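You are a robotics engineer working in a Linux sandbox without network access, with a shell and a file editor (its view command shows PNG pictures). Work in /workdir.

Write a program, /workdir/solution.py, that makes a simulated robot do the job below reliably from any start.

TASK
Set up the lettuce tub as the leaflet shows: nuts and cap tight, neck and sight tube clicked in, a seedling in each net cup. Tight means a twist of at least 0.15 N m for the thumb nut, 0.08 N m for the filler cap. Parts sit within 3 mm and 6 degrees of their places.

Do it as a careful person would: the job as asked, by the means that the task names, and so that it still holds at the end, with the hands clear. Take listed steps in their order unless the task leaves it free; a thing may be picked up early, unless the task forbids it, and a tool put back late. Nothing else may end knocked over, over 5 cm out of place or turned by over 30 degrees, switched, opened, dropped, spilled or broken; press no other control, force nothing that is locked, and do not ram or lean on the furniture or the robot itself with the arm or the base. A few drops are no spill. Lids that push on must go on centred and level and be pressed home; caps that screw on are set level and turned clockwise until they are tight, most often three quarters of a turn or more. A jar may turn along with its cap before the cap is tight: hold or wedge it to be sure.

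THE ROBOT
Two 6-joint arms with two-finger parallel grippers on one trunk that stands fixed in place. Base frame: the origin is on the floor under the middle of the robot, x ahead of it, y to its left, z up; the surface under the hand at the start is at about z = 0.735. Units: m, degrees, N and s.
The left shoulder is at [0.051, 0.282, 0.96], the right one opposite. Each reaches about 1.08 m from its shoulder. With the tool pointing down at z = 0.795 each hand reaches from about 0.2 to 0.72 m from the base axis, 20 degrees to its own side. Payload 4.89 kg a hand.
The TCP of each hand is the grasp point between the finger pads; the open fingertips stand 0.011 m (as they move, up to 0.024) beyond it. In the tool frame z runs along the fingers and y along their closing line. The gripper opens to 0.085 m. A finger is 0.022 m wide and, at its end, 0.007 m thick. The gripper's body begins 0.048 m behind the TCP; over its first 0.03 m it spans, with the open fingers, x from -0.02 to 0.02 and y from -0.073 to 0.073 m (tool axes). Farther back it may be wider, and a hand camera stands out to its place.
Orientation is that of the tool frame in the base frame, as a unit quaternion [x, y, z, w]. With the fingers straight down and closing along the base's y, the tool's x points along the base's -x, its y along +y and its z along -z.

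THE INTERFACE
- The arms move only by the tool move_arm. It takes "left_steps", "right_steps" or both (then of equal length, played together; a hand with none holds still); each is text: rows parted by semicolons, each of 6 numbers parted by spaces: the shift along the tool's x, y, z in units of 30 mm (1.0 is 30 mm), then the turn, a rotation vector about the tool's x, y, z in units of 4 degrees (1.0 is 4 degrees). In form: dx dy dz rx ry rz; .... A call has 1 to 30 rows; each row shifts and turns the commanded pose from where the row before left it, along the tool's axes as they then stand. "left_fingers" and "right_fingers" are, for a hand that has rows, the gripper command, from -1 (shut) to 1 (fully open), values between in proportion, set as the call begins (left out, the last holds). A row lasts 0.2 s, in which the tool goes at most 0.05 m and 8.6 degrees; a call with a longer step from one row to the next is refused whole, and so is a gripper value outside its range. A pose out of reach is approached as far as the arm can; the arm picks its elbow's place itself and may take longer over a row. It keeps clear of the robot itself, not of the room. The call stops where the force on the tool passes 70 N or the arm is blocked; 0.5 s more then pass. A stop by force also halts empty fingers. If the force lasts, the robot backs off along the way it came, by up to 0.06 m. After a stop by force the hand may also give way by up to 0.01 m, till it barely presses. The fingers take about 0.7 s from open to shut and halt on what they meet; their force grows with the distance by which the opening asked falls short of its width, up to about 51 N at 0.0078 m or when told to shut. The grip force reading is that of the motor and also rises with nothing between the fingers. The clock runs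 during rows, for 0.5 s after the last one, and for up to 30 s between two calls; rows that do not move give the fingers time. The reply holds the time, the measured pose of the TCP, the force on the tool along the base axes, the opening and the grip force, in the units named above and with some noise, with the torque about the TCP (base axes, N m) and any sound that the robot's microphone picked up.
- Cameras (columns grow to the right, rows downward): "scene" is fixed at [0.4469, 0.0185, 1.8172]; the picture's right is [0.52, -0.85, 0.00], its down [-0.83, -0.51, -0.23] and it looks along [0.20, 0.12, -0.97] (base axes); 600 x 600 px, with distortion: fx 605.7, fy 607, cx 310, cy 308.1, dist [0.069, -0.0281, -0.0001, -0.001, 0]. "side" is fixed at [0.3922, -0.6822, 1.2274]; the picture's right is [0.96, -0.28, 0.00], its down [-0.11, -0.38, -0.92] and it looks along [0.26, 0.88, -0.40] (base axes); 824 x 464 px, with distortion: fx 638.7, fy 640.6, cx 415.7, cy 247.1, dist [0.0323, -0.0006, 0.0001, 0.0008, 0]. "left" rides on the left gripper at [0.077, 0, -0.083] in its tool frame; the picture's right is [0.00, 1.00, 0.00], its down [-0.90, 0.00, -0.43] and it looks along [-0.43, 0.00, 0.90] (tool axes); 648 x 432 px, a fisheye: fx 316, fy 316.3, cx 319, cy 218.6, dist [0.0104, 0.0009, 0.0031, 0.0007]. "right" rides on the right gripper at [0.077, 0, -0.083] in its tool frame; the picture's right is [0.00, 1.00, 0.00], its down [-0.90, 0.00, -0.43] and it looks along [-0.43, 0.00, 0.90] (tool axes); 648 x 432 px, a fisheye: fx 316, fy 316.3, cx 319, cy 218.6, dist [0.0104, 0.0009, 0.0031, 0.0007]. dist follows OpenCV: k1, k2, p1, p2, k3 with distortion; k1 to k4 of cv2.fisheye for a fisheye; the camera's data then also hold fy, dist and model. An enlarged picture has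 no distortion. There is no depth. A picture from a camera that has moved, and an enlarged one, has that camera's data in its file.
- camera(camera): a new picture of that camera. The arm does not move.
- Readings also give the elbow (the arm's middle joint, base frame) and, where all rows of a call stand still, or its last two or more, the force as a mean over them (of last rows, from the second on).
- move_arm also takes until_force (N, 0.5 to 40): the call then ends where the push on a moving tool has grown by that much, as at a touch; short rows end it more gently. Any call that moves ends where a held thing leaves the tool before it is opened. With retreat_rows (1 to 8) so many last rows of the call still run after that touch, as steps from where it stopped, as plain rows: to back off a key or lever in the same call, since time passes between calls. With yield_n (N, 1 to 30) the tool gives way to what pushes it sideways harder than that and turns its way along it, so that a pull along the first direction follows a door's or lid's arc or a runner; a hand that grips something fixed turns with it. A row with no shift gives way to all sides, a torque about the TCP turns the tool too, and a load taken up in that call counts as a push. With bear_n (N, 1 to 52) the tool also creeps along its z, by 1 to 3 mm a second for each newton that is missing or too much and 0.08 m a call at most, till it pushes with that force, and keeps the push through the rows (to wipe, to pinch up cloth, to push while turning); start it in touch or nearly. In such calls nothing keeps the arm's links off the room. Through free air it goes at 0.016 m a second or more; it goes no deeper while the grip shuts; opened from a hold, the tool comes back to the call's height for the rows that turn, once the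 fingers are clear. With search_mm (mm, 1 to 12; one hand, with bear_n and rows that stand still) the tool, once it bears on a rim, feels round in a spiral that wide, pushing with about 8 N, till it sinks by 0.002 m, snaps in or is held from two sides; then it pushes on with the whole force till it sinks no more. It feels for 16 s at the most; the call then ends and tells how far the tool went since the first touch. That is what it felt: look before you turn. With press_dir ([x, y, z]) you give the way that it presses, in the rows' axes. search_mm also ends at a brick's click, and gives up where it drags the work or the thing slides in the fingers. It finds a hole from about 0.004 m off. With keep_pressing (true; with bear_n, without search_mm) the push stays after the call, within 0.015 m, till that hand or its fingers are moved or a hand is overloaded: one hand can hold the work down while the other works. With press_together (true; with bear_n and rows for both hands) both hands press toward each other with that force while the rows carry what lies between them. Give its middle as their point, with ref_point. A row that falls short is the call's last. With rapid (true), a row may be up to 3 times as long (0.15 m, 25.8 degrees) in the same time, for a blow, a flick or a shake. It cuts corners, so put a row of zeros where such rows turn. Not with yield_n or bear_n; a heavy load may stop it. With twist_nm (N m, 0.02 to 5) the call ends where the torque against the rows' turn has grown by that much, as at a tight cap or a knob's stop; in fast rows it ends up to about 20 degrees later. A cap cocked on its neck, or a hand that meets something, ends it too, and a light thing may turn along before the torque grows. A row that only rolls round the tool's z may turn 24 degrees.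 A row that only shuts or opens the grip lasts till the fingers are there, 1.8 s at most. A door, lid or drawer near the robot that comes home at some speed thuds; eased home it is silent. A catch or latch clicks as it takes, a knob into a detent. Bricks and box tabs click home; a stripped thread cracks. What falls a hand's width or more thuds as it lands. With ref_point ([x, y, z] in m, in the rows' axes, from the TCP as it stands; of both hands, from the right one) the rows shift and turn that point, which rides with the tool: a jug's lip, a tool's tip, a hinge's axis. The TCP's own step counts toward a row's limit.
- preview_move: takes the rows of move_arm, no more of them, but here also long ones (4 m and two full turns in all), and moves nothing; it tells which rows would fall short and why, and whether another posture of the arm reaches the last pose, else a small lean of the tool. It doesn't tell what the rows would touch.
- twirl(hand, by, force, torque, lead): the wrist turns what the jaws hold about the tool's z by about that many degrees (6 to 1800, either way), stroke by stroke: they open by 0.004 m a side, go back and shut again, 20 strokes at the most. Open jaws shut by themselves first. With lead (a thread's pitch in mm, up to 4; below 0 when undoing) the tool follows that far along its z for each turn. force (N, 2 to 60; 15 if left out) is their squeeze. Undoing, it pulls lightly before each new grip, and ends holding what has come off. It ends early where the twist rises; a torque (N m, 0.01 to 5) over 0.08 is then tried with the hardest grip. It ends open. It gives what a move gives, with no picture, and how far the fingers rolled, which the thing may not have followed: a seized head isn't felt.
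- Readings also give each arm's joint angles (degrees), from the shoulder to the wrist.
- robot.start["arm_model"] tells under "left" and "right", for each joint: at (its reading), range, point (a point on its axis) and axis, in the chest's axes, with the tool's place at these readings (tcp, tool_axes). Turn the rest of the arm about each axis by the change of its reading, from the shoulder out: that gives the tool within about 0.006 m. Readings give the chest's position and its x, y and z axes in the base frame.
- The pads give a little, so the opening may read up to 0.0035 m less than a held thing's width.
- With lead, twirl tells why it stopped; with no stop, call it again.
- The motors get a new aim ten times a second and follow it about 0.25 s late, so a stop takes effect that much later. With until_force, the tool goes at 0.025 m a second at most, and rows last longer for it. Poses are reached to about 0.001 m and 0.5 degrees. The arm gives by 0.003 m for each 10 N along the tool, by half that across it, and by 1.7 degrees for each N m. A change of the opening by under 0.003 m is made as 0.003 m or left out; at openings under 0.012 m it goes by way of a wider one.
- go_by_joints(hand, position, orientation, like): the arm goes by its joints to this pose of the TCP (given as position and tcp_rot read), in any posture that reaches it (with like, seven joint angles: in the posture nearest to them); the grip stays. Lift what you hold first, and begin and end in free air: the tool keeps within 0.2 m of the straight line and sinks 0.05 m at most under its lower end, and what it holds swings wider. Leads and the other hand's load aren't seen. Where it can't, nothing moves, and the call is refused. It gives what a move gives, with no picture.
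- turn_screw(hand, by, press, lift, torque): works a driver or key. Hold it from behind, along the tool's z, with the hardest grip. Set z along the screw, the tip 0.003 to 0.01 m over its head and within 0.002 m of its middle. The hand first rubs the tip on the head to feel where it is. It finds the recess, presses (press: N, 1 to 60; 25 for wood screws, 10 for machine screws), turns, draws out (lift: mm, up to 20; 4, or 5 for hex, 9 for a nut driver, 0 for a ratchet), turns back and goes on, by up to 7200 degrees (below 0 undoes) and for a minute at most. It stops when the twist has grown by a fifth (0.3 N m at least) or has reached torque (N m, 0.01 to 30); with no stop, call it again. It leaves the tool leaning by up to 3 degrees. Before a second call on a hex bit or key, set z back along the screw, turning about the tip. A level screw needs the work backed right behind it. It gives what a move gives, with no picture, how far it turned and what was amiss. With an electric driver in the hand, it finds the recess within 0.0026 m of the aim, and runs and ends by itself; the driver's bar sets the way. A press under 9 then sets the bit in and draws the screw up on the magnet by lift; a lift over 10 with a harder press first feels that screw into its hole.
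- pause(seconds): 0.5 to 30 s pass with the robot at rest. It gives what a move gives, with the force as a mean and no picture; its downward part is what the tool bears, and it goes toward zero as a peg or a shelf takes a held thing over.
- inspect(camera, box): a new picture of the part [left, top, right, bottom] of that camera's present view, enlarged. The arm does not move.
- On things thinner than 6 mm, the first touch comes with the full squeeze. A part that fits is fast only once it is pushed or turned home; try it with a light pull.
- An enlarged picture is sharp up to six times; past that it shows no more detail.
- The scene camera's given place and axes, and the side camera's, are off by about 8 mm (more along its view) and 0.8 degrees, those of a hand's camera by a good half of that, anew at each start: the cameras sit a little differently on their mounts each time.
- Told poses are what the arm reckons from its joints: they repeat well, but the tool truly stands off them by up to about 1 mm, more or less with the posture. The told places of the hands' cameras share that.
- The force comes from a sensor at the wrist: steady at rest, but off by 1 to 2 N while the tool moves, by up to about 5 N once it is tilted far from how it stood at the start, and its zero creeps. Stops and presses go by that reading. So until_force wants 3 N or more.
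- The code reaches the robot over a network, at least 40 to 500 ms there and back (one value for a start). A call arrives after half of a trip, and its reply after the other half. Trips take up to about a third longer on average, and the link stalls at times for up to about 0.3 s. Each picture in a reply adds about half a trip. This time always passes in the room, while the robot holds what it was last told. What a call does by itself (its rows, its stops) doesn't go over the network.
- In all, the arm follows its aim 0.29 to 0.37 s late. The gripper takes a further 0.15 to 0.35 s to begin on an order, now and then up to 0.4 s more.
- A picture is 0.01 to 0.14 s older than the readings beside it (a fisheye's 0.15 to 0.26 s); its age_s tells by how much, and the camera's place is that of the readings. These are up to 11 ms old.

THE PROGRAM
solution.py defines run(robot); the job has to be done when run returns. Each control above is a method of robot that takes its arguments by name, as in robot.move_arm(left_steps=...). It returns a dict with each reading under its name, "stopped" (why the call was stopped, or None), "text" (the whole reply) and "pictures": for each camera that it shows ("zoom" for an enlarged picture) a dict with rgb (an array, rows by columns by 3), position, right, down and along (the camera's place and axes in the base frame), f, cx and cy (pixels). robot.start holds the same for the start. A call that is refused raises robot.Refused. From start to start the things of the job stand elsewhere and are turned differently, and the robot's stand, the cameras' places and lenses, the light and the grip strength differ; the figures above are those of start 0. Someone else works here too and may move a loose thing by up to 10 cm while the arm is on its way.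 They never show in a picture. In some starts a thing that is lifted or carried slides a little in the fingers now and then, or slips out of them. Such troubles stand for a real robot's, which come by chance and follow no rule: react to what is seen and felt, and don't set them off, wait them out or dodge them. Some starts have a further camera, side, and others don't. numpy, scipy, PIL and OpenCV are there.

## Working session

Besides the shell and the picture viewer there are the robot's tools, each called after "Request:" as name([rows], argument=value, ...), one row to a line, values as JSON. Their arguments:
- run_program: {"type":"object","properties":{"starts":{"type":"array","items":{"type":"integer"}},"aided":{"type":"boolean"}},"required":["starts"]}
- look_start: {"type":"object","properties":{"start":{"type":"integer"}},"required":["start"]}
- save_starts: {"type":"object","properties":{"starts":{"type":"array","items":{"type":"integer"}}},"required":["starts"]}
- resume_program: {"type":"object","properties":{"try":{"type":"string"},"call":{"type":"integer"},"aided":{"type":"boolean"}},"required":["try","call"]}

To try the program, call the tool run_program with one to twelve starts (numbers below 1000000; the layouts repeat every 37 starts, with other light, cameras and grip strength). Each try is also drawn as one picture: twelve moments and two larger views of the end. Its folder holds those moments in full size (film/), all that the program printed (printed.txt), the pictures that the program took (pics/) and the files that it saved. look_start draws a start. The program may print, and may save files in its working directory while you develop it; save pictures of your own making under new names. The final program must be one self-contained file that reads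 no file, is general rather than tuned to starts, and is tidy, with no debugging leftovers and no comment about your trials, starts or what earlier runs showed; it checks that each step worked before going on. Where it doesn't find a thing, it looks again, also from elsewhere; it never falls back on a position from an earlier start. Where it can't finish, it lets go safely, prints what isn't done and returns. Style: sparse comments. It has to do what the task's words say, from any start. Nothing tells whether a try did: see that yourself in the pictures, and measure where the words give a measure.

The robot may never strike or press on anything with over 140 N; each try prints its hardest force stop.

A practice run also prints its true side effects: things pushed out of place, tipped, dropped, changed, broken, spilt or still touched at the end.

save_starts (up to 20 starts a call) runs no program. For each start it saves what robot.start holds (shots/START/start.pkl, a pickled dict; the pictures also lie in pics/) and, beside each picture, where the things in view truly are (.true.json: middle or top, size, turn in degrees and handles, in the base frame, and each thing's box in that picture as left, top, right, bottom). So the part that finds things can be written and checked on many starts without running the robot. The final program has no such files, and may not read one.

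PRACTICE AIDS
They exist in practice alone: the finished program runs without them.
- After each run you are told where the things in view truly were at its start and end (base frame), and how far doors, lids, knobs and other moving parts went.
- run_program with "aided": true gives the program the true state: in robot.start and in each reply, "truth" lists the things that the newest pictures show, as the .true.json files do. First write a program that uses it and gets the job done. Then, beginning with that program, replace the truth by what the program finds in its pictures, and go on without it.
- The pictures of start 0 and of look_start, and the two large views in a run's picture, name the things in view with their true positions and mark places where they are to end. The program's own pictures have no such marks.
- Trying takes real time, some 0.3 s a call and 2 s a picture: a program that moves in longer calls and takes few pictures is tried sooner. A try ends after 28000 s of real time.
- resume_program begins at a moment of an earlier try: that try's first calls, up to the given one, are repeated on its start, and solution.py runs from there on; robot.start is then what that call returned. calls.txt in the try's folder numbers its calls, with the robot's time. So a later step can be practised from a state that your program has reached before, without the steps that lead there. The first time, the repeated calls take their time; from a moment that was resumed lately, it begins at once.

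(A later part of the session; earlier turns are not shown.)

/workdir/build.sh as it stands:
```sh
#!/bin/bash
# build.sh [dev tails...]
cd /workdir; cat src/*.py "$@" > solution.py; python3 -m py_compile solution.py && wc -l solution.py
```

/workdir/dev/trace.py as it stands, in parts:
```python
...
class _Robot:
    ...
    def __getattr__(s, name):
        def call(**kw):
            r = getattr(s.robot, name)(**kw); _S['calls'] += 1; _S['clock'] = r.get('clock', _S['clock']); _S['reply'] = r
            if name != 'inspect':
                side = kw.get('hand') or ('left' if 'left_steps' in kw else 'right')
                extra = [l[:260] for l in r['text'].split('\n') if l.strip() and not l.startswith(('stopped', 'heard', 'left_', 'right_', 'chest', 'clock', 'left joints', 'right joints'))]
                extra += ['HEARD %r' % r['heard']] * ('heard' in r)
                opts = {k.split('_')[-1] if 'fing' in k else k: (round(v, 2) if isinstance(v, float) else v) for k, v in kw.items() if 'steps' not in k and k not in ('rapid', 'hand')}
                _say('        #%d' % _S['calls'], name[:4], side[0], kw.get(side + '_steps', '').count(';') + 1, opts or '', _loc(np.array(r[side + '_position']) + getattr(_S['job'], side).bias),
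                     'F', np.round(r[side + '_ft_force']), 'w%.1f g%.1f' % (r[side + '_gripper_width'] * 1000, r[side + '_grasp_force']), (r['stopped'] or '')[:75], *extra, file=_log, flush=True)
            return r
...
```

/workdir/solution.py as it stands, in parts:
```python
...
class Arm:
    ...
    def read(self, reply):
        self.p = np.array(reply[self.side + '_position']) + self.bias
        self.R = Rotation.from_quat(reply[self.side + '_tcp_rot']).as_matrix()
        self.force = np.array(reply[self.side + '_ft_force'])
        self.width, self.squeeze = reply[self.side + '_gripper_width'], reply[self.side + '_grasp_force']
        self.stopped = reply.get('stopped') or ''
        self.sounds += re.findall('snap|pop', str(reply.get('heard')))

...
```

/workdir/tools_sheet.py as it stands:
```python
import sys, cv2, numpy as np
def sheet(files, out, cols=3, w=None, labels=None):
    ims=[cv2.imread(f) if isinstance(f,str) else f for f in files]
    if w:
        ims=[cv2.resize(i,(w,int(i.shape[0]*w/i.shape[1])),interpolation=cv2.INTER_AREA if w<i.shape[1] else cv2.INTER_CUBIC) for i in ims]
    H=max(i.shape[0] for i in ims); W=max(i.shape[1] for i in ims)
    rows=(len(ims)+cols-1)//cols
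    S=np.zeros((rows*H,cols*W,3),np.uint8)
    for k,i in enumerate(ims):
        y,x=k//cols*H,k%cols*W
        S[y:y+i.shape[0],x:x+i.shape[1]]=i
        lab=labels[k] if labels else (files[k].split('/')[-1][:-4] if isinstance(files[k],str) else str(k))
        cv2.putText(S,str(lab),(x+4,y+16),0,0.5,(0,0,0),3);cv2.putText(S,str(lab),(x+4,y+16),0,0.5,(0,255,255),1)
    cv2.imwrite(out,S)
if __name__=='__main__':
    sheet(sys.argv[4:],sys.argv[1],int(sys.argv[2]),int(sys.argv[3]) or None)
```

```bash
cd /workdir; cat src/5_plan.py src/6_hands.py
```

```text
# ---------------------------------------------------------------- grips

# Where on its axis a part is held, how far past that the fingertips reach, its width there and the
# opening to ask for, all in mm. The first hold is the best.
HOLDS = {
    FLOAT: [(75, 13, 5, 0), (48, 6, 5, 0), (14, 4, 30, 24), (14, 0, 30, 24)],
    NUT: [(9, 5.5, 25.6, 0), (9, 2, 25.6, 0), (9, -1, 25.6, 0)],
    TUBE: [(46, 20, 18, 0), (32, 5, 18, 0), (32, 1, 18, 0), (44, 4, 18, 0), (44, 0, 18, 0), (22, 1, 18, 0),
           (38, -1.5, 18, 0)],
    NECK: [(19, 7, 25.7, 0), (19, 3, 25.7, 0), (9, 5, 36, 0), (9, 1, 36, 0)],
    CAP: [(8, 5, 34.8, 28), (8, 1, 34.8, 28), (8, -2, 34.8, 28)],
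    CUP: [(43, 4.5, 49, 45.5), (43, 1.5, 49, 45.5), (35.6, 7, 52, 48.5), (35.6, 2, 52, 48.5)],
    SEEDLING: [(48, 7, 34.5, 32.2), (48, 3, 34.5, 32.2), (42, 5, 33.5, 31.2)],
    LID: [(13, 10, 12, 0)],
}
LEANS = (0, 10, 20, 32, 45, 57, 70, 90, 110, 125, 138)


class Grip:
    """A pose of the tool in a part's own frame, with the openings that go with it."""

    def __init__(self, hold, lean, play, cost):
        height, reach, self.width, self.ask = np.array(hold) * MM
        self.lean, self.opening, self.cost = lean, self.width + play * MM, cost
        self.R = turn([0, 180.0 + lean, 0])
        self.p = height * UP + self.R[:, 2] * (reach - tip_depth(self.width))

    def poses(self, p, R):
        return p + R @ self.p, R @ self.R


@lru_cache(None)
def grips(shape):
    """The grips in which nothing but the pads meets the part."""
    if shape is LID:
        found = [Grip(HOLDS[LID][0], 0, 20, 0) for _ in range(2)]
        for grip, yaw in zip(found, (90, 270)):
            grip.R = turn(yaw * UP) @ grip.R
        return found
    found = []
    for (rank, hold), lean, play in product(enumerate(HOLDS[shape]), {*LEANS, *np.negative(LEANS)}, (13, 6)):
        grip = Grip(hold, lean, play, 0.3 * rank + abs(lean) / 40 + 3 / play)
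        centres, radii = gripper(round(hold[2] + 2))
        if np.min(shape.distance(placed(centres, grip.p, grip.R) / MM) - 1.1 * radii) > 0:
            found.append(grip)
    return found


def hand_costs(bench, arm, choices, p, R, *but):
    """How awkward each grip is on a part in each of the poses; infinite where it cannot be done."""
    costs = np.full((len(choices), len(R)), np.inf)
    tools = [np.array(v) for v in zip(*[grip.poses(p, R) for grip in choices])]
    spare = np.minimum(*[arm.spare(tools[0] + rise * UP, tools[1][..., 2]) for rise in (0, 0.07)])
    tilt, roll = angle(tools[1][..., 2], -UP), np.abs(arm.roll(*tools))
    usable = (spare > 0.012) & (tilt < 60) & (roll < 168)
    for opening in {grip.opening for grip in choices}:
        these = usable & np.array([grip.opening == opening for grip in choices])[:, None]
        room = np.full(costs.shape, 99.0)
        for rise, weight in ((0, 3), (6, 1), (25, 1), (55, 1)):
            these &= room > 1.5
            if these.any():
                centres, radii = arm.body(tools[0][these] + rise * MM * UP, tools[1][these], opening)
                gaps = (bench.clearance(centres, *but) - radii) * np.where(radii, 0.4, weight)
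                room[these] = np.minimum(room[these], gaps.min(-1))
        these &= room > 1.5
        costs[these] = (6 / room + tilt / 50 + (roll / 170) ** 2 + 0.01 / spare)[these]
    return costs


class Plan:
    """Which arm takes a thing by which grip, and how the thing is turned where it is set down."""

    def __init__(self, arm, grip, thing, goal, cost):
        self.arm, self.grip, self.thing, self.goal, self.cost = arm, grip, thing, goal, cost


def plan(bench, arms, thing, goals, lean, without=()):
    """The easiest way to bring a thing to the first of the goals that can be reached, or None."""
    choices = [grip for grip in grips(thing.shape) if abs(grip.lean) <= lean]
    spins = turn(np.arange(0, 1 if thing.shape is LID else 360, 15)[:, None] * UP)
    leaves = np.abs(spins[:, 0, 1]) * (thing.shape is SEEDLING and thing.tilt < 1)
    leaves = np.where(leaves < 0.75, 6 * leaves ** 2, np.inf)
    picks = [(arm, leaves + hand_costs(bench, arm, choices, thing.p, thing.R @ spins, thing, *without)) for arm in arms]
    for goal in goals:
        plans = []
        for arm, pick in picks:
            able = np.flatnonzero(np.isfinite(pick.min(1)))
            if len(able):
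                place = hand_costs(bench, arm, [choices[i] for i in able], goal.p, spins @ goal.R, thing, *without)
                for i, row in zip(able, place):
                    j, k = np.argmin(pick[i] + RNG.uniform(0, 0.1, len(spins))), np.argmin(row)
                    grip = copy(choices[i])
                    grip.p, grip.R = grip.poses(0, spins[j])
                    end = Thing(thing.shape, goal.p, spins[k] @ goal.R @ spins[j].T)
                    plans.append(Plan(arm, grip, thing, end, pick[i, j] + row[k] + grip.cost + 0.3 * arms.index(arm)))
        best = min(plans, key=lambda v: v.cost, default=None)
        if best and best.cost < np.inf:
            return best
    return None


# ---------------------------------------------------------------- looking, taking and putting down

TILES = [(-200, 150), (110, 130), (-40, 330), (120, -160), (130, -440), (-190, -440), (-200, -140)]
SPOTS = list(product((-205, -275), (-60, -150, 30, -240, 120, -330)))


class Hands:
    """Both arms at the bench. One works while the other is parked."""

    def __init__(self, robot):
        self.robot, self.bench = robot, None
        self.left, self.right = Arm(robot, 'left'), Arm(robot, 'right')
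        self.arm, self.way, self.views, self.flopped = self.right, None, [], []

    @property
    def arms(self):
        return [self.arm, self.left if self.arm is self.right else self.right]

    def room(self, p, R):
        """The least gap in mm that the hand and its load have in each pose."""
        arm = self.arm
        if not self.bench:
            return (p[:, 2] - 0.98) / MM
        centres, radii = arm.body(p, R, arm.width)
        if arm.load:
            centres = np.concatenate([centres, placed(arm.load.hull, p, R)], 1)
            radii = np.r_[radii, 0 * arm.load.hull[:, 0]]
        return np.min(self.bench.clearance(centres, *[self.bench.lid] * bool(arm.load and arm.load.shape is LID)) - radii, 1)

    def travel(self, p, R, opening=None):
        """Goes straight if the way is free, else up, across and down, and no higher than it must."""
        arm = self.arm
        rolls = arm.roll(arm.p, arm.R), arm.roll(p, R)

        def route(count, top, bow):
            t = np.linspace(0, 1, count)
            points = arm.p + t[:, None] * (p - arm.p)
            points[:, 2] = np.linspace(max(arm.p[2], top), max(p[2], top), count)
            points += bow * np.sin(np.pi * t)[:, None] * unit((arm.shoulder - points) * [1, 1, 0])
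            z = unit(arm.R[:, 2] + t[:, None] * (R[:, 2] - arm.R[:, 2]))
            return points, arm.axes(points, z, rolls[0] + t * (rolls[1] - rolls[0]))

        spare = min(arm.spare(arm.p, arm.R[:, 2]) - 0.005, 0.002)
        for top, bow in product(min(arm.p[2], p[2]) + np.arange(0, 0.4, 0.02), (0, 0.08, -0.08)):
            points, axes = route(41, top, bow)
            if arm.spare(points, axes[..., 2]).min() > spare and self.room(points, axes).min() > 16:
                break
        else:
            raise Trouble('there is no free way for the hand')
        pace = 0.6 if arm.load else 1
        length = norm(np.diff(points, axis=0)).sum()
        swing = norm(turn_of(np.swapaxes(axes[:-1], 1, 2) @ axes[1:])).sum()
        across = list(zip(*route(int(max(length / 0.06, swing / 15) / pace) + 2, top, bow)))

        def upright(a, b, axes):
            count = int(norm(b - a) / 0.04 / pace) + 2
            return [(q, axes) for q in [*np.linspace(a, b, count)[1:], b, b]] if norm(b - a) > MM else []

        poses = upright(arm.p, *across[0]) + across[1:] + across[-1:] * 2 + upright(across[-1][0], p, R)
        arm.follow(*map(np.array, zip(*poses)), still=0, rapid=True, opening=opening)
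        if arm.stopped or norm(arm.p - p) > 6 * MM:
            raise Trouble(f'the hand did not arrive ({arm.stopped})')

    def park(self):
        arm = self.arm
        aside = min(self.bench.tub.p[1] + 0.33, 0.55) if arm is self.left and self.bench else 0.55 * arm.mirror
        p = np.array([0.37, aside, 1.08])
        self.travel(p, arm.axes(p, -UP, 0.0), OPEN)

    def use(self, arm):
        if arm is not self.arm:
            self.park()
            self.arm = arm

    def turn_to(self, point):
        """Changes arms where the other one reaches a point much better."""
        self.use(max(self.arms, key=lambda arm: min(arm.spare(point, -UP), 0.03) + 0.02 * (arm is self.arm)))

    def view(self, point, half, distance, roll=0.0, lean=0):
        """Points the hand at a spot, as near to the way asked as it can, and takes a picture."""
        arm = self.arm
        z = np.repeat(-tilted(range(0, 56, 5), 30)[0][..., 2], 3, 0)
        extra = np.resize([0, 0.05, 0.1], len(z))
        p = point - (distance + extra)[:, None] * z
        R = arm.axes(p, z, np.full(len(z), roll))
        costs = angle(z, lean - UP) + 300 * extra + 1e3 * (arm.spare(p, z) < 0.02) + 1e3 * (self.room(p, R) < 25)
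        best = np.argmin(costs)
        if costs[best] > 1e3:
            raise Trouble('the hand cannot get a view')
        self.travel(p[best], R[best], OPEN)
        return arm.look(point, half)

    # ------------------------------------------------------------ first look

    def find_tub(self):
        for x, y in ((0.66, 0.2), (0.6, -0.1), (0.45, 0.3)):
            view = self.view(np.array([x, y, 0.8]), 0.35, 0.3)
            pixels = np.argwhere(cv2.erode(view.evidence[BLUE] * ~view.blind, np.ones((9, 9))) > 200)[:, ::-1]
            if len(pixels) > 3000:
                ray = view.rays(np.median(pixels, 0))
                centre = view.eye + ray * (0.79 - view.eye[2]) / ray[2] + 0.025 * UP
                tub = locate(TUB, centre, 0.06, np.arange(-85.0, 90, 5), [view])
                align(tub, [view], 20 * FLAT + [0, 0, 0, 0, 0, 5], reaches=(14, 10, 6, 4, 3))
                if tub.score > 0.7:
                    return tub
        raise Trouble('the tub is not in sight')

    def calibrate(self):
        """Learns how the hand's camera sits, from views of the tub. Returns the tub as this hand sees it."""
        tub, camera = self.bench.tub.copy(), self.arm.camera
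        out = unit((tub.p - self.arm.shoulder) * [1, 1, 0])
        aside = np.cross(UP, out)
        views = [self.view(tub.p, 0.16, 0.18, roll, lean) for roll, lean in
                 ((0, 0), (110, 0), (40, 0.3 * out + 0.5 * aside), (-40, 0.3 * out - 0.5 * aside), (-110, 0))]
        for reaches in ((14, 10, 10, 6, 4, 2.5), (4, 2.5, 1.4, 1.2, 1.2)):
            rating = align(tub, views, np.array([20, 20, 1, 0.001, 0.001, 5]), reaches=reaches, camera=camera)
        if rating < 0.3:
            raise Trouble('the views of the tub do not agree')
        return tub

    def survey(self):
        self.use(self.left)
        self.bench = Bench(self.find_tub())
        self.bench = bench = Bench(self.calibrate())
        views = []
        for arm, tiles in ((self.left, TILES[:3]), (self.right, TILES[3:])):
            self.use(arm)
            if arm is self.right:
                self.calibrate()
            seen = [self.view(bench.tub.at(x, y, -75), 0.2, 0.28) for x, y in tiles]
            balance(seen, placed(np.array(list(product(range(-350, -130, 20), range(-400, 400, 20), [-80]))) * MM,
                                 bench.tub.p, bench.tub.R))
            views += seen
        for view in views:
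            view.screen([bench.tub])
        settle(bench.leaflet, views, np.array([8, 25, 0.1, 0.1, 0.1, 2]))
        align(bench.leaflet, views, np.array([5, 20, 0.1, 0.01, 0.01, 1]), reaches=(10, 6, 4, 2))
        bench.find_lid(views[:3])
        for view in views:
            bench.scan(view)

    # ------------------------------------------------------------ single things

    def examine(self, thing):
        """Takes two close views. Returns the thing with its exact pose, or None if it is not there."""
        bench, point, shape = self.bench, thing.middle, thing.shape
        self.turn_to(point)
        first = np.copysign(50, self.arm.roll(self.arm.p, self.arm.R))
        half, distance = (0.22, 0.24) if shape is LID else (0.11, 0.15)
        self.views = [self.view(point, half, distance, roll) for roll in (first, -first)]
        if shape is LID:
            bench.find_lid(self.views)
        for view in self.views:
            bench.scan(view)
        if shape is LID:
            return bench.lid
        thing = min(bench.all(shape), key=lambda t: norm(t.middle - point), default=None)
        if thing is None or norm(thing.middle - point) > 0.05:
            return None
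        bench.study(thing, self.views)
        if thing.score < 0.55:
            bench.loose.remove(thing)
            return None
        return thing

    def look_around(self, point, roll=0.0):
        self.turn_to(point)
        view = self.view(point, 0.22, 0.27, roll)
        if not self.bench.lid:
            self.bench.find_lid([view])
        self.bench.scan(view)

    def flops(self, thing):
        return sum(thing.shape is other.shape and thing.overlaps(other) for other in self.flopped)

    def find(self, shape):
        """Examines the handiest part of a kind, and searches the table if none is known."""
        bench = self.bench
        places = [(bench.tub.at(x, y, -75), roll) for roll in (80.0, -80.0) for x, y in TILES + [(0, 0), (-200, 400)]]
        for _ in range(30):
            known = [t for t in bench.all(shape) if self.flops(t) < 2 or not places]
            if known:
                thing = min(known, key=lambda t: norm(t.p - bench.tub.p) - t.score + self.flops(t) + t.tilt / 200)
                found = self.examine(thing)
                if found:
                    return found
                self.flopped.append(thing.copy())
                self.look_around(thing.middle)
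            elif places:
                self.look_around(*places.pop(0))
        raise Trouble(f'no {shape.name} is in sight')

    def take(self, way):
        bench, arm, grip, thing, shape = self.bench, way.arm, way.grip, way.thing, way.thing.shape
        self.use(arm)
        p, R = grip.poses(thing.p, thing.R)
        self.travel(p + 0.055 * UP, R, grip.opening)
        self.way = way
        bench.confirm(thing, arm.look(thing.middle, max(0.06, shape.radius)), self.views)
        self.flopped.append(thing.copy())
        p, R = grip.poses(thing.p, thing.R)
        arm.adjust(p * [1, 1, 0] + arm.p * UP, R)
        if arm.feel_down(p[2], 6 * MM, 5):
            raise Trouble(f'the fingers met something at the {shape.name}')
        arm.adjust(p, R)
        if shape is SEEDLING:
            arm.grip(grip.ask + 4.5 * MM)
        arm.grip(grip.ask)
        if abs(arm.width - grip.width) > 6 * MM or arm.squeeze < 3 and shape is not SEEDLING:
            raise Trouble(f'the grip missed the {shape.name}')
        self.flopped.pop()
        arm.load = thing.seen_from(arm.p + R[:, 1] * dot(R[:, 1], p - arm.p), R)
        if thing in bench.loose:
            bench.loose.remove(thing)
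        self.lift()

    def lift(self):
        """Lifts the load, and first draws it out from under a neighbour if need be."""
        arm = self.arm
        column = arm.held.hull + np.arange(3, 60, 6)[:, None, None] * MM * UP
        shifts = np.r_[[0 * UP], 12 * MM * heading(np.arange(0, 360, 45.0))]
        gaps = [min([t.distance(column + shift).min() for t in self.bench.loose], default=9) for shift in shifts]
        if gaps[0] < 1.5 * (1 + (arm.load.shape is LID)) and max(gaps) > gaps[0] + 2:
            arm.line(arm.p + 4 * MM * UP)
            arm.line(arm.p + shifts[np.argmax(gaps)], step=0.004)
        arm.line(arm.p + 0.025 * UP, step=0.008, still=0)
        if arm.stopped:
            raise Trouble(f'the {arm.load.shape.name} did not come up ({arm.stopped})')

    def tool_for(self, goal):
        R = goal.R @ self.arm.load.R.T
        return goal.p - R @ self.arm.load.p, R

    def check_load(self, view):
        """Refits the load in the fingers."""
        arm = self.arm
        held = arm.held
        view.screen([])
        slack = np.array([1.5, 0.3, 1.5, 0.3, 4, 0.3])
        settle(held, [view], slack, arm.R)
        align(held, [view], slack, arm.R)
        return held

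    def holding(self):
        arm = self.arm
        if arm.load and arm.load.shape is SEEDLING:
            return self.check_load(arm.look(arm.held.middle, 0.06)).score > 0.5
        return arm.load and arm.squeeze > 3 and arm.width > 3 * MM

    def let_go(self):
        arm = self.arm
        arm.grip(self.way.grip.opening)
        arm.load = self.way = None
        arm.line(arm.p + 0.06 * UP, step=0.015, still=0)

    def free_spots(self, shape, tilt):
        bench = self.bench
        spots = [bench.tub.at(x, y, TABLE[5]) for x, y in SPOTS]
        spots = [p for p in spots if all(norm(t.middle - p) > 0.075 + t.shape.height / 2 for t in bench.loose)]
        R = turn([0, tilt, 0])
        return [Thing(shape, p + shape.sole(tilt) * UP - R @ shape.middle, R) for p in spots[:4]]

    def put_down(self, goal):
        arm = self.arm
        p, R = self.tool_for(goal)
        self.travel(p + 0.03 * UP, R)
        self.check_load(arm.look(arm.held.middle, 0.06))
        arm.feel_down(p[2] - (1 if goal.shape is SEEDLING else 5) * MM, 10 * MM, 3)
        thing = goal.copy()
        self.let_go()
        thing.score = 1.0
        if thing.shape is not LID:
            self.bench.loose.append(thing)

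    def set_aside(self, thing, depth=0):
        """Stands a thing on a free spot, or else lays it there, or else clears a neighbour away."""
        bench, shape = self.bench, thing.shape
        goals = self.free_spots(shape, 0) + self.free_spots(shape, min(shape.rests, key=lambda t: abs(t - 90)))
        way = plan(bench, self.arms, thing, goals, 180)
        if way:
            self.take(way)
            self.put_down(way.goal)
            return
        others = sorted(set(bench.loose) - {thing}, key=lambda t: t.distance(thing.hull).min())[:3]
        for count in range(1, len(others) + 1) if depth < 2 else ():
            if plan(bench, self.arms, thing, goals, 180, others[:count]):
                other = self.examine(others[count - 1])
                return other and self.set_aside(other, depth + 1)
        self.flopped.append(thing.copy())
        raise Trouble(f'no grip fits the {shape.name} where it lies')

    def fetch(self, goal, lean):
        """Ends with a part in the hand, held so that it can go to the goal."""
        bench, shape = self.bench, goal.shape
        for _ in range(10):
            thing = self.find(shape)
            way = (thing.tilt < 1 or shape is LID) and plan(bench, self.arms, thing, [goal], lean)
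            if way:
                return self.take(way)
            if thing.tilt < 1 and not self.flops(thing) and len(bench.all(shape)) > 1:
                self.flopped.append(thing.copy())
            elif shape is not LID:
                self.set_aside(thing)
        raise Trouble(f'the {shape.name} would not come to hand')

    def recover(self):
        """Puts back what the hand still holds, frees the hand and looks at what lies about."""
        arm = self.arm
        if self.way and self.holding():
            arm.line(arm.p + 0.04 * UP, step=0.008)
            self.put_down(self.way.thing)
        elif self.way:
            self.let_go()
        self.look_around(arm.p * [1, 1, 0] + self.bench.ground(arm.p) * UP)
```

```bash
cd /workdir; cat src/7_job.py; cat dev/lab.py dev/brief.sh dev/t_load.py
```

```text
# ---------------------------------------------------------------- the job

class Job(Hands):
    """The leaflet's steps. Heights are in mm over a part's final place."""

    def insert(self, above, rim, rest):
        """Brings the load in from above, past the height where a rim may catch it, to where it comes to rest."""
        arm, bench, goal = self.arm, self.bench, self.way.goal
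        p, R = self.tool_for(goal)
        self.travel(p + (above + 12) * MM * UP, R)
        view = arm.look(goal.p + rim * MM * UP, 0.16 if goal.shape is LID else 0.075)
        self.check_load(view)
        if goal.shape is not LID:
            goal.p = goal.p + bench.drift(view, arm.held)
        p, R = self.tool_for(goal)
        arm.adjust(p * [1, 1, 0] + arm.p * UP, R)
        if not arm.feel_down(p[2] + (rim + 3) * MM):
            arm.adjust(p + (rim + 3) * MM * UP, R)
            arm.feel_down(p[2] + (rest - 2.5) * MM, min(rim + 5, 14) * MM)
        if 'left the tool' in arm.stopped:
            raise Trouble(f'the {goal.shape.name} left the fingers')
        caught = p[2] + (rest + min((rim - rest) / 2, 5)) * MM
        if arm.p[2] > caught and goal.shape is not SEEDLING:
            arm.press(8, search_mm=4)
        if arm.p[2] > caught + 1.5 * MM:
            raise Trouble(f'the {goal.shape.name} did not go in')

    def drop_in(self, above, rim, rest=0):
        self.insert(above, rim, rest)
        self.let_go()

    def click_in(self, above, rim):
        arm = self.arm
        self.insert(above, rim, 1.6)
        arm.sounds = []
        for search in ({}, {'search_mm': 4}):
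            arm.press(50, **search)
            if arm.sounds[-1:] == ['snap']:
                return self.let_go()
        raise Trouble(f'the {arm.load.shape.name} did not click')

    def screw_on(self, pitch, torque):
        arm, gone = self.arm, 0
        arm.sounds = ['snap']
        self.insert(13.3, 13.3, 6.3)
        for _ in range(6):
            if arm.sounds[-1] == 'pop':
                arm.grip(self.way.grip.ask)
                arm.press(50)
            gone += arm.twirl(1800, pitch, torque=torque)
            tight = 'torque asked' in arm.stopped and arm.sounds[-1] == 'snap'
            if tight or gone > 11:
                break
        if tight and gone > 4.5:
            return self.let_go()
        for _ in range(4):
            arm.twirl(-1800, -pitch)
            if arm.stopped:
                break
        arm.grip(self.way.grip.ask)
        raise Trouble(f'the {arm.load.shape.name} did not run down its thread')

    def steps(self):
        """Each part, its place, how far the fingers may lean on it, and how it is fitted."""
        yield FLOAT, (*RING_AT, -67.5), 10, lambda: self.drop_in(10, 10)
        yield LID, (0, 0, 5), 0, lambda: self.drop_in(29, 17)
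        for at in STUDS:
            yield NUT, (*at, -0.5), 0, lambda: self.screw_on(1, 0.25)
        yield TUBE, (*RING_AT, -5.9), 0, lambda: self.click_in(30.5, 5.9)
        yield NECK, (*NECK_AT, -7.5), 0, lambda: self.click_in(7.5, 7.5)
        yield CAP, (*NECK_AT, 4.2), 0, lambda: self.screw_on(2, 0.13)
        for at in CUPS_AT:
            yield CUP, (*at, -34.4), 20, lambda: self.drop_in(34.4, 34.4)
        for at in CUPS_AT:
            yield SEEDLING, (*at, -27), 20, lambda: self.drop_in(39, 39, 2.5)

    def assemble(self):
        bench = self.bench
        for shape, at, lean, method in self.steps():
            base = bench.lid if bench.closed else bench.tub
            goal = Thing(shape, base.at(*at), base.R)
            for attempt in range(6):
                try:
                    if attempt:
                        self.recover()
                    self.fetch(goal, lean)
                    method()
                    break
                except Trouble as trouble:
                    print(f'Trying again: {trouble}.')
            else:
                raise Trouble(f'the {shape.name} is not in place')
            if shape is LID:
                bench.lid = goal
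                self.seat_lid()
            else:
                self.arm.look(goal.middle, 0.06)
            bench.fitted.append(goal)

    def seat_lid(self):
        bench = self.bench
        views = [self.view(bench.lid.p, 0.16, 0.16, roll) for roll in (60, -60)]
        align(bench.lid, views, 2 * FLAT + [0, 0, 0, 0, 0, 1])


def run(robot):
    job = Job(robot)
    try:
        job.survey()
        job.assemble()
        for roll in (0, 120, -120):
            job.view(job.bench.lid.p, 0.16, 0.2, roll)
    except Trouble as trouble:
        print(f'Not done: {trouble}.')
        job.recover()
    job.park()
import sys, glob, pickle, json, time
sys.path.insert(0,'.')
exec(''.join(open(f).read() for f in sorted(glob.glob('/workdir/src/*.py'))))
from tools_sheet import sheet
np.set_printoptions(precision=2,suppress=True,linewidth=170)
def truth(st):
    T=[]
    for c in ('scene','left','right'):
        for t in json.load(open(f'shots/{st}/pics/000_{c}.true.json'))['things']:
            if not any(t['centre']==u['centre'] for u in T): T.append(t)
    return T
def draw(view,things,size=480,crop=None,spots=False):
    im=np.clip(view.rgb[...,::-1],0,255).astype(np.uint8).copy()
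    im[view.blind]=im[view.blind]*0.7+np.array([60,0,0])
    k=size/im.shape[0]; o=np.zeros(2)
    if crop is not None:
        uv=view.project(crop.shape.edges(crop.p,crop.R,view.eye)[0]); lo,hi=uv.min(0),uv.max(0); r=(hi-lo).max()*0.7; k=size/2/r; o=(lo+hi)/2-r
    M=np.array([[k,0,-k*o[0]],[0,k,-k*o[1]]]); im=cv2.warpAffine(im,M,(size,size),flags=cv2.INTER_CUBIC if k>1 else cv2.INTER_LINEAR)
    for t in things:
        X,T,N,C=t.shape.edges(t.p,t.R,view.eye)
        for p,n in zip(view.project(X),norm(N)):
            if np.abs(p).max()<1e4: cv2.circle(im,tuple(np.round((M@[*p,1])*16).astype(int)),12,(255,0,255) if n>0 else (255,255,0),-1,cv2.LINE_AA,4)
        if crop is None:
            p=M@[*view.project(t.middle),1]
            if np.abs(p).max()<1e4: cv2.putText(im,'%s %.2f'%(t.shape.name.split()[-1][:4],t.score),tuple(p.astype(int)),0,0.4,(0,0,255),1,cv2.LINE_AA)
    return im
def draw_match(view,t,reach,size=640,crop=None,gain=1):
    im=draw(view,[],size,crop); k=size/view.rgb.shape[0]; o=np.zeros(2)
    if crop is not None:
        uv=view.project(crop.shape.edges(crop.p,crop.R,view.eye)[0]); lo,hi=uv.min(0),uv.max(0); r=(hi-lo).max()*0.7; k=size/2/r; o=(lo+hi)/2-r
    X,n,w,_=match(t,view,reach); g=dot(n,X-view.eye)
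    a=(view.project(X)-o)*k; b=(view.project(X-gain*g[:,None]*n)-o)*k
    for p,q,ww in zip(a,b,w):
        P,Q=[tuple(np.round(z*16).astype(int)) for z in(p,q)]; col=(0,255,255) if ww>.5 else (0,128,255) if ww>.2 else (0,0,255)
        cv2.circle(im,P,12,(255,0,255),-1,cv2.LINE_AA,4)
        if ww>0: cv2.line(im,P,Q,col,1,cv2.LINE_AA,4)
    return im
PAL=np.array([(60,60,60),(0,0,0),(30,70,130),(60,230,120),(0,130,0),(0,255,255),(0,128,255),(255,255,255),(255,60,0)])
def evmap(v):
    e=v.evidence/255*~v.blind; e[DARK]*=0.6; k=e.argmax(0); m=e.max(0)[...,None]
    return (PAL[k]*m+np.array([200,150,200])*(1-m)).astype(np.uint8)
def load11(st):
    cal=pickle.load(open('tmp/cal.pkl','rb')); casts=pickle.load(open('tmp/casts.pkl','rb')); cams={}
    for side in ('left','right'):
        cam=cams[side]=Camera(); cam.shift,cam.twist,c,R=cal[st,side]; cam.cast=casts[st,side]
    L=pickle.load(open(f'runs/011_start{st}/log.pkl','rb'))
    return (lambda i: View(L[i]['pic'],cams[L[i]['side']],L[i]['w'])), Thing(TUB,*cal[st,'left'][2:])
SHAPES={s.name:s for s in (TUB,LID,LEAFLET,FLOAT,NUT,TUBE,NECK,CAP,CUP,SEEDLING)}
def records(run):
    out={}
    with open(f'/workdir/runs/{run}/views.pkl','rb') as f:
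        while True:
            try: r=pickle.load(f); out[r['n']]=r
            except EOFError: return out
def mk(t):
    if not t: return None
    x=Thing(SHAPES[t[0]],t[1],t[2]); x.score,x.grain=t[3:5]; return x
def restore(r,state=None):
    s=state or r['state']; cam=Camera(); cam.shift,cam.twist,cam.cast,bias,load=s['cams'][r['side']]
    pic=dict(r['pic']); pic['rgb']=cv2.imdecode(pic['rgb'],1); v=View(pic,cam,r['w']); v.n=r['n']; v.load=mk(load); v.truth=r['truth']
    b=s['bench']; B=None
    if b:
        B=Bench(mk(b['tub'])); B.lid=mk(b['lid']); B.leaflet=mk(b['leaflet']); B.loose=[mk(t) for t in b['loose']]
        B.fitted=[B.lid if t[0]=='lid' else mk(t) for t in b['fitted']]
    return v,B
class Rb: start={s+k:v for s in('left','right') for k,v in {'_position':[0,0,0],'_tcp_rot':[0,1,0,0],'_ft_force':[0,0,0],'_gripper_width':0.085,'_grasp_force':0}.items()}
ARMS={s:Arm(Rb,s) for s in('left','right')}
#!/bin/bash
# brief.sh run [from_call to_call]: the log without plain moves
awk -v a=${2:-0} -v b=${3:-99999} '{ if (match($0,/#[0-9]+/)) n=substr($0,RSTART+1,RLENGTH-1)+0; if (n>=a && n<=b) print }' /workdir/runs/$1/log.txt | grep -v -e ' view [0-9]* bias' -e 'adjusted' -e 'align ' | grep -E -v "move [lr] [0-9]+ (\{'fingers': 1.0\})? ?\[.*g[0-9.]+ $" | sed -e 's/^ *//' -e 's/stopped in row \([0-9]*\) ([a-z]* hand): the force on the tool changed.*/TOUCH r\1/' -e 's/  */ /g' -e "s/'//g" | cut -c1-${W:-230}
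exec(open('dev/lab.py').read())
NAMES={'float':'level float','thumb nut':'thumb nut','net cup':'net cup','seedling':'lettuce seedling','lid':'holed tub lid'}
for run in sys.argv[1:]:
    R=records(run); print(run)
    for n,r in R.items():
        v,B=restore(r)
        if v.load and v.load.shape.name in NAMES and r['truth']:
            h=v.load.carried_by(v.tool_p,v.tool_R); T=r['truth']; T=T['things'] if isinstance(T,dict) else T
            c=[t for t in T if t['name']==NAMES[h.shape.name]]
            mid=h.at(0,0,{'seedling':42,'lid':10}.get(h.shape.name,h.shape.height/2/MM if h.shape is not LID else 0))
            t=min(c,key=lambda t:norm(t['centre']-mid),default=None)
            if t: print(' ',n,h.shape.name[-5:],((t['centre']-mid)@v.tool_R/MM).round(1),'t',t.get('tilt'),end=' |')
    print()
print(t)
```

```bash
cd /workdir; python - <<'E'
s=open('dev/trace.py').read()
s=s.replace("""['HEARD %r' % r['heard']] * ('heard' in r)""","""['HEARD %r' % r.get('heard')] * ('heard' in r)""")
open('dev/trace.py','w').write(s)
E
./build.sh dev/trace.py; python -c "import ast;ast.parse(open('solution.py').read())"
```

```text
1512 solution.py
```

Request:
run_program(starts=[4], aided=true)

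```text
start 4: the program ran to its end; ended at 1454 s after 530 calls; force stops 0; side effects: none; picture: runs/018_start4/film.png
truly, at the start (base frame, m): level float middle [0.425, -0.058, 0.783], turned 111.0 degrees; holed tub lid middle [0.655, 0.56, 0.77], turned 0.0 degrees; net cup middle [0.538, 0.003, 0.767], turned 5.0 degrees; lettuce seedling middle [0.78, 0.454, 0.786], turned -90.0 degrees; net cup middle [0.623, -0.044, 0.767], turned -82.0 degrees; lettuce seedling middle [0.781, 0.384, 0.786], turned -23.0 degrees; net cup middle [0.441, 0.009, 0.758], turned 12.0 degrees; lettuce seedling middle [0.781, 0.316, 0.786], turned 44.0 degrees; net cup middle [0.695, 0.065, 0.767], turned -90.0 degrees; lettuce seedling middle [0.78, 0.246, 0.786], turned 111.0 degrees; net cup middle [0.695, -0.02, 0.767], turned -90.0 degrees; lettuce seedling middle [0.779, 0.175, 0.786], turned 178.0 degrees; net cup middle [0.695, -0.105, 0.767], turned -90.0 degrees; lettuce seedling middle [0.78, 0.104, 0.786], turned -115.0 degrees; thumb nut middle [0.354, 0.008, 0.742], turned 56.0 degrees; thumb nut middle [0.481, -0.145, 0.744], turned 19.0 degrees
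truly, at the end (base frame, m): level float middle [0.558, 0.18, 0.796], turned 141.0 degrees; holed tub lid middle [0.61, 0.28, 0.83], turned -90.0 degrees; net cup middle [0.564, 0.368, 0.809], turned 48.0 degrees; lettuce seedling middle [0.565, 0.244, 0.831], turned 44.0 degrees; net cup middle [0.657, 0.244, 0.809], turned -96.0 degrees; lettuce seedling middle [0.565, 0.306, 0.831], turned 55.0 degrees; net cup middle [0.565, 0.306, 0.809], turned -4.0 degrees; lettuce seedling middle [0.658, 0.307, 0.831], turned 43.0 degrees; net cup middle [0.657, 0.306, 0.809], turned -16.0 degrees; lettuce seedling middle [0.655, 0.368, 0.831], turned 176.0 degrees; net cup middle [0.657, 0.368, 0.809], turned -61.0 degrees; lettuce seedling middle [0.655, 0.245, 0.831], turned 88.0 degrees; net cup middle [0.564, 0.245, 0.809], turned -29.0 degrees; lettuce seedling middle [0.567, 0.368, 0.831], turned -2.0 degrees; thumb nut middle [0.61, 0.409, 0.827], turned 99.0 degrees; thumb nut middle [0.61, 0.153, 0.827], turned 1.0 degrees
```

```bash
cd /workdir; cat runs/018_start4/printed.txt; grep -v '^        ' runs/018_start4/log.txt | grep -e Trying -e 'load' -e 'end:' -e 'Not done' | cut -c1-150; grep -c HEARD runs/018_start4/log.txt; grep HEARD runs/018_start4/log.txt | cut -c1-260 | head -12
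```

```text
  94.0 #53 load float@[-41.2 -93.7 -47.1] t22 s0.69 [ 4.69 -0.24  2.96] [  0.13 -22.14  -0.06] shows 0.85 view 22
 138.1 #76 load lid@[-2.   0.2 47.4] t1 s0.65 [-0.65  0.2   0.15] [ 0.16 -0.48  0.27] shows 0.67 view 27
 177.1 #96 load nut@[  5.1 129.   27.1] t1 s0.78 [-3.35  0.25  3.88] [-0.11 -0.25  0.02] shows 0.96 view 33
 387.0 #121 load nut@[-205.5  -60.2  -51.8] t2 s0.73 [-0.93  0.28  1.86] [-0.01  2.77  0.13] shows 0.98 view 38
 419.2 #138 load nut@[   2.3 -129.2   26.8] t1 s0.78 [-3.12  0.25  3.51] [0.09 0.39 0.05] shows 0.96 view 42
 637.4 #164 load tube@[-235.2  -57.7  -41. ] t92 s0.78 [-0.23  0.24  0.9 ] [ 0.06 -0.2   0.14] shows 0.94 view 47
 664.3 #179 load tube@[-236.6  120.1  -35.9] t95 s0.77 [ 0.4   0.35 -0.86] [0.   1.68 0.05] shows 0.92 view 51
 703.2 #198 load tube@[-205.1  -59.   -48.8] t0 s0.68 [0.34 0.37 0.51] [-0.01 -0.07 -0.03] shows 0.85 view 55
 730.7 #212 load tube@[ -53.8 -100.2   41.2] t0 s0.53 [0.75 0.13 1.5 ] [-0.21  0.01 -0.05] shows 0.81 view 59
 797.5 #238 load neck@[  52.1 -100.8   17.5] t1 s0.77 [-0.01 -0.6  -0.8 ] [-0.1   0.52 -0.05] shows 0.81 view 64
 838.7 #259 load cap@[-204.6  -59.9  -50.3] t4 s0.89 [-0.8  -0.8   1.77] [-0.04 -3.71 -0.01] shows 0.96 view 69
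 867.3 #273 load cap@[  52.  -101.2   35. ] t4 s0.90 [ 0.76 -0.59 -0.54] [ 0.16 -3.74  0.15] shows 0.92 view 73
1001.2 #295 load cup@[48.9 88.7 15. ] t0 s0.87 [-0.61  0.24  1.56] [-0.01  0.2  -0.15] shows 0.98 view 78
1043.2 #317 load cup@[47.7 26.8 14.8] t0 s0.81 [-0.98  0.3   1.63] [0.09 0.09 0.08] shows 0.96 view 83
1080.5 #336 load cup@[ 47.6 -36.9  15.7] t0 s0.83 [-0.65  0.29  1.34] [ 0.11  0.32 -0.07] shows 0.96 view 88
1120.7 #357 load cup@[-42.6  88.8  15.3] t0 s0.82 [-0.86  0.3   2.27] [0.02 0.42 0.02] shows 1.00 view 93
1154.7 #374 load cup@[-43.3  25.   16.5] t0 s0.82 [-0.97  0.2   1.67] [ 0.07  0.11 -0.19] shows 0.96 view 98
1192.5 #393 load cup@[-45.5 -35.2  17. ] t0 s0.84 [-0.97  0.32  1.37] [ 0.02 -0.06  0.18] shows 0.90 view 103
1231.0 #414 load seedling@[48.6 88.1 26.7] t1 s0.79 [-2.06  0.21  3.06] [-0.06  0.9  -0.06] shows 0.96 view 108
1274.0 #438 load seedling@[47.1 25.7 28.2] t0 s0.82 [-1.1   0.22  1.14] [ 0.19  0.45 -0.13] shows 0.96 view 113
1310.6 #457 load seedling@[ 47.9 -38.3  25.3] t1 s0.81 [-2.64 -0.17  3.47] [ 0.41  1.1  -0.14] shows 0.98 view 118
1352.6 #478 load seedling@[-43.8  88.5  27.1] t1 s0.79 [-1.39  0.31  2.27] [ 0.23  1.5  -0.02] shows 0.98 view 123
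1387.3 #496 load seedling@[-45.6  27.4  27.3] t3 s0.84 [-2.49  0.18  1.78] [ 0.42  2.56 -0.11] shows 0.98 view 128
1428.5 #517 load seedling@[-45.  -35.   27.2] t1 s0.82 [-0.96  0.27  0.87] [0.17 0.74 0.01] shows 0.96 view 133
1454.2 #530 end: real 2200 s, cpu 50 s
2
        #222 move l 8 {'bear_n': 50} [ -51.3 -100.3   50.5] F [-6.  0. 50.] w16.8 g48.7  HEARD 'snap'
        #244 move r 8 {'bear_n': 50} [  51.9 -101.6   33. ] F [-9. -8. 49.] w26.8 g48.7  HEARD 'snap'
```

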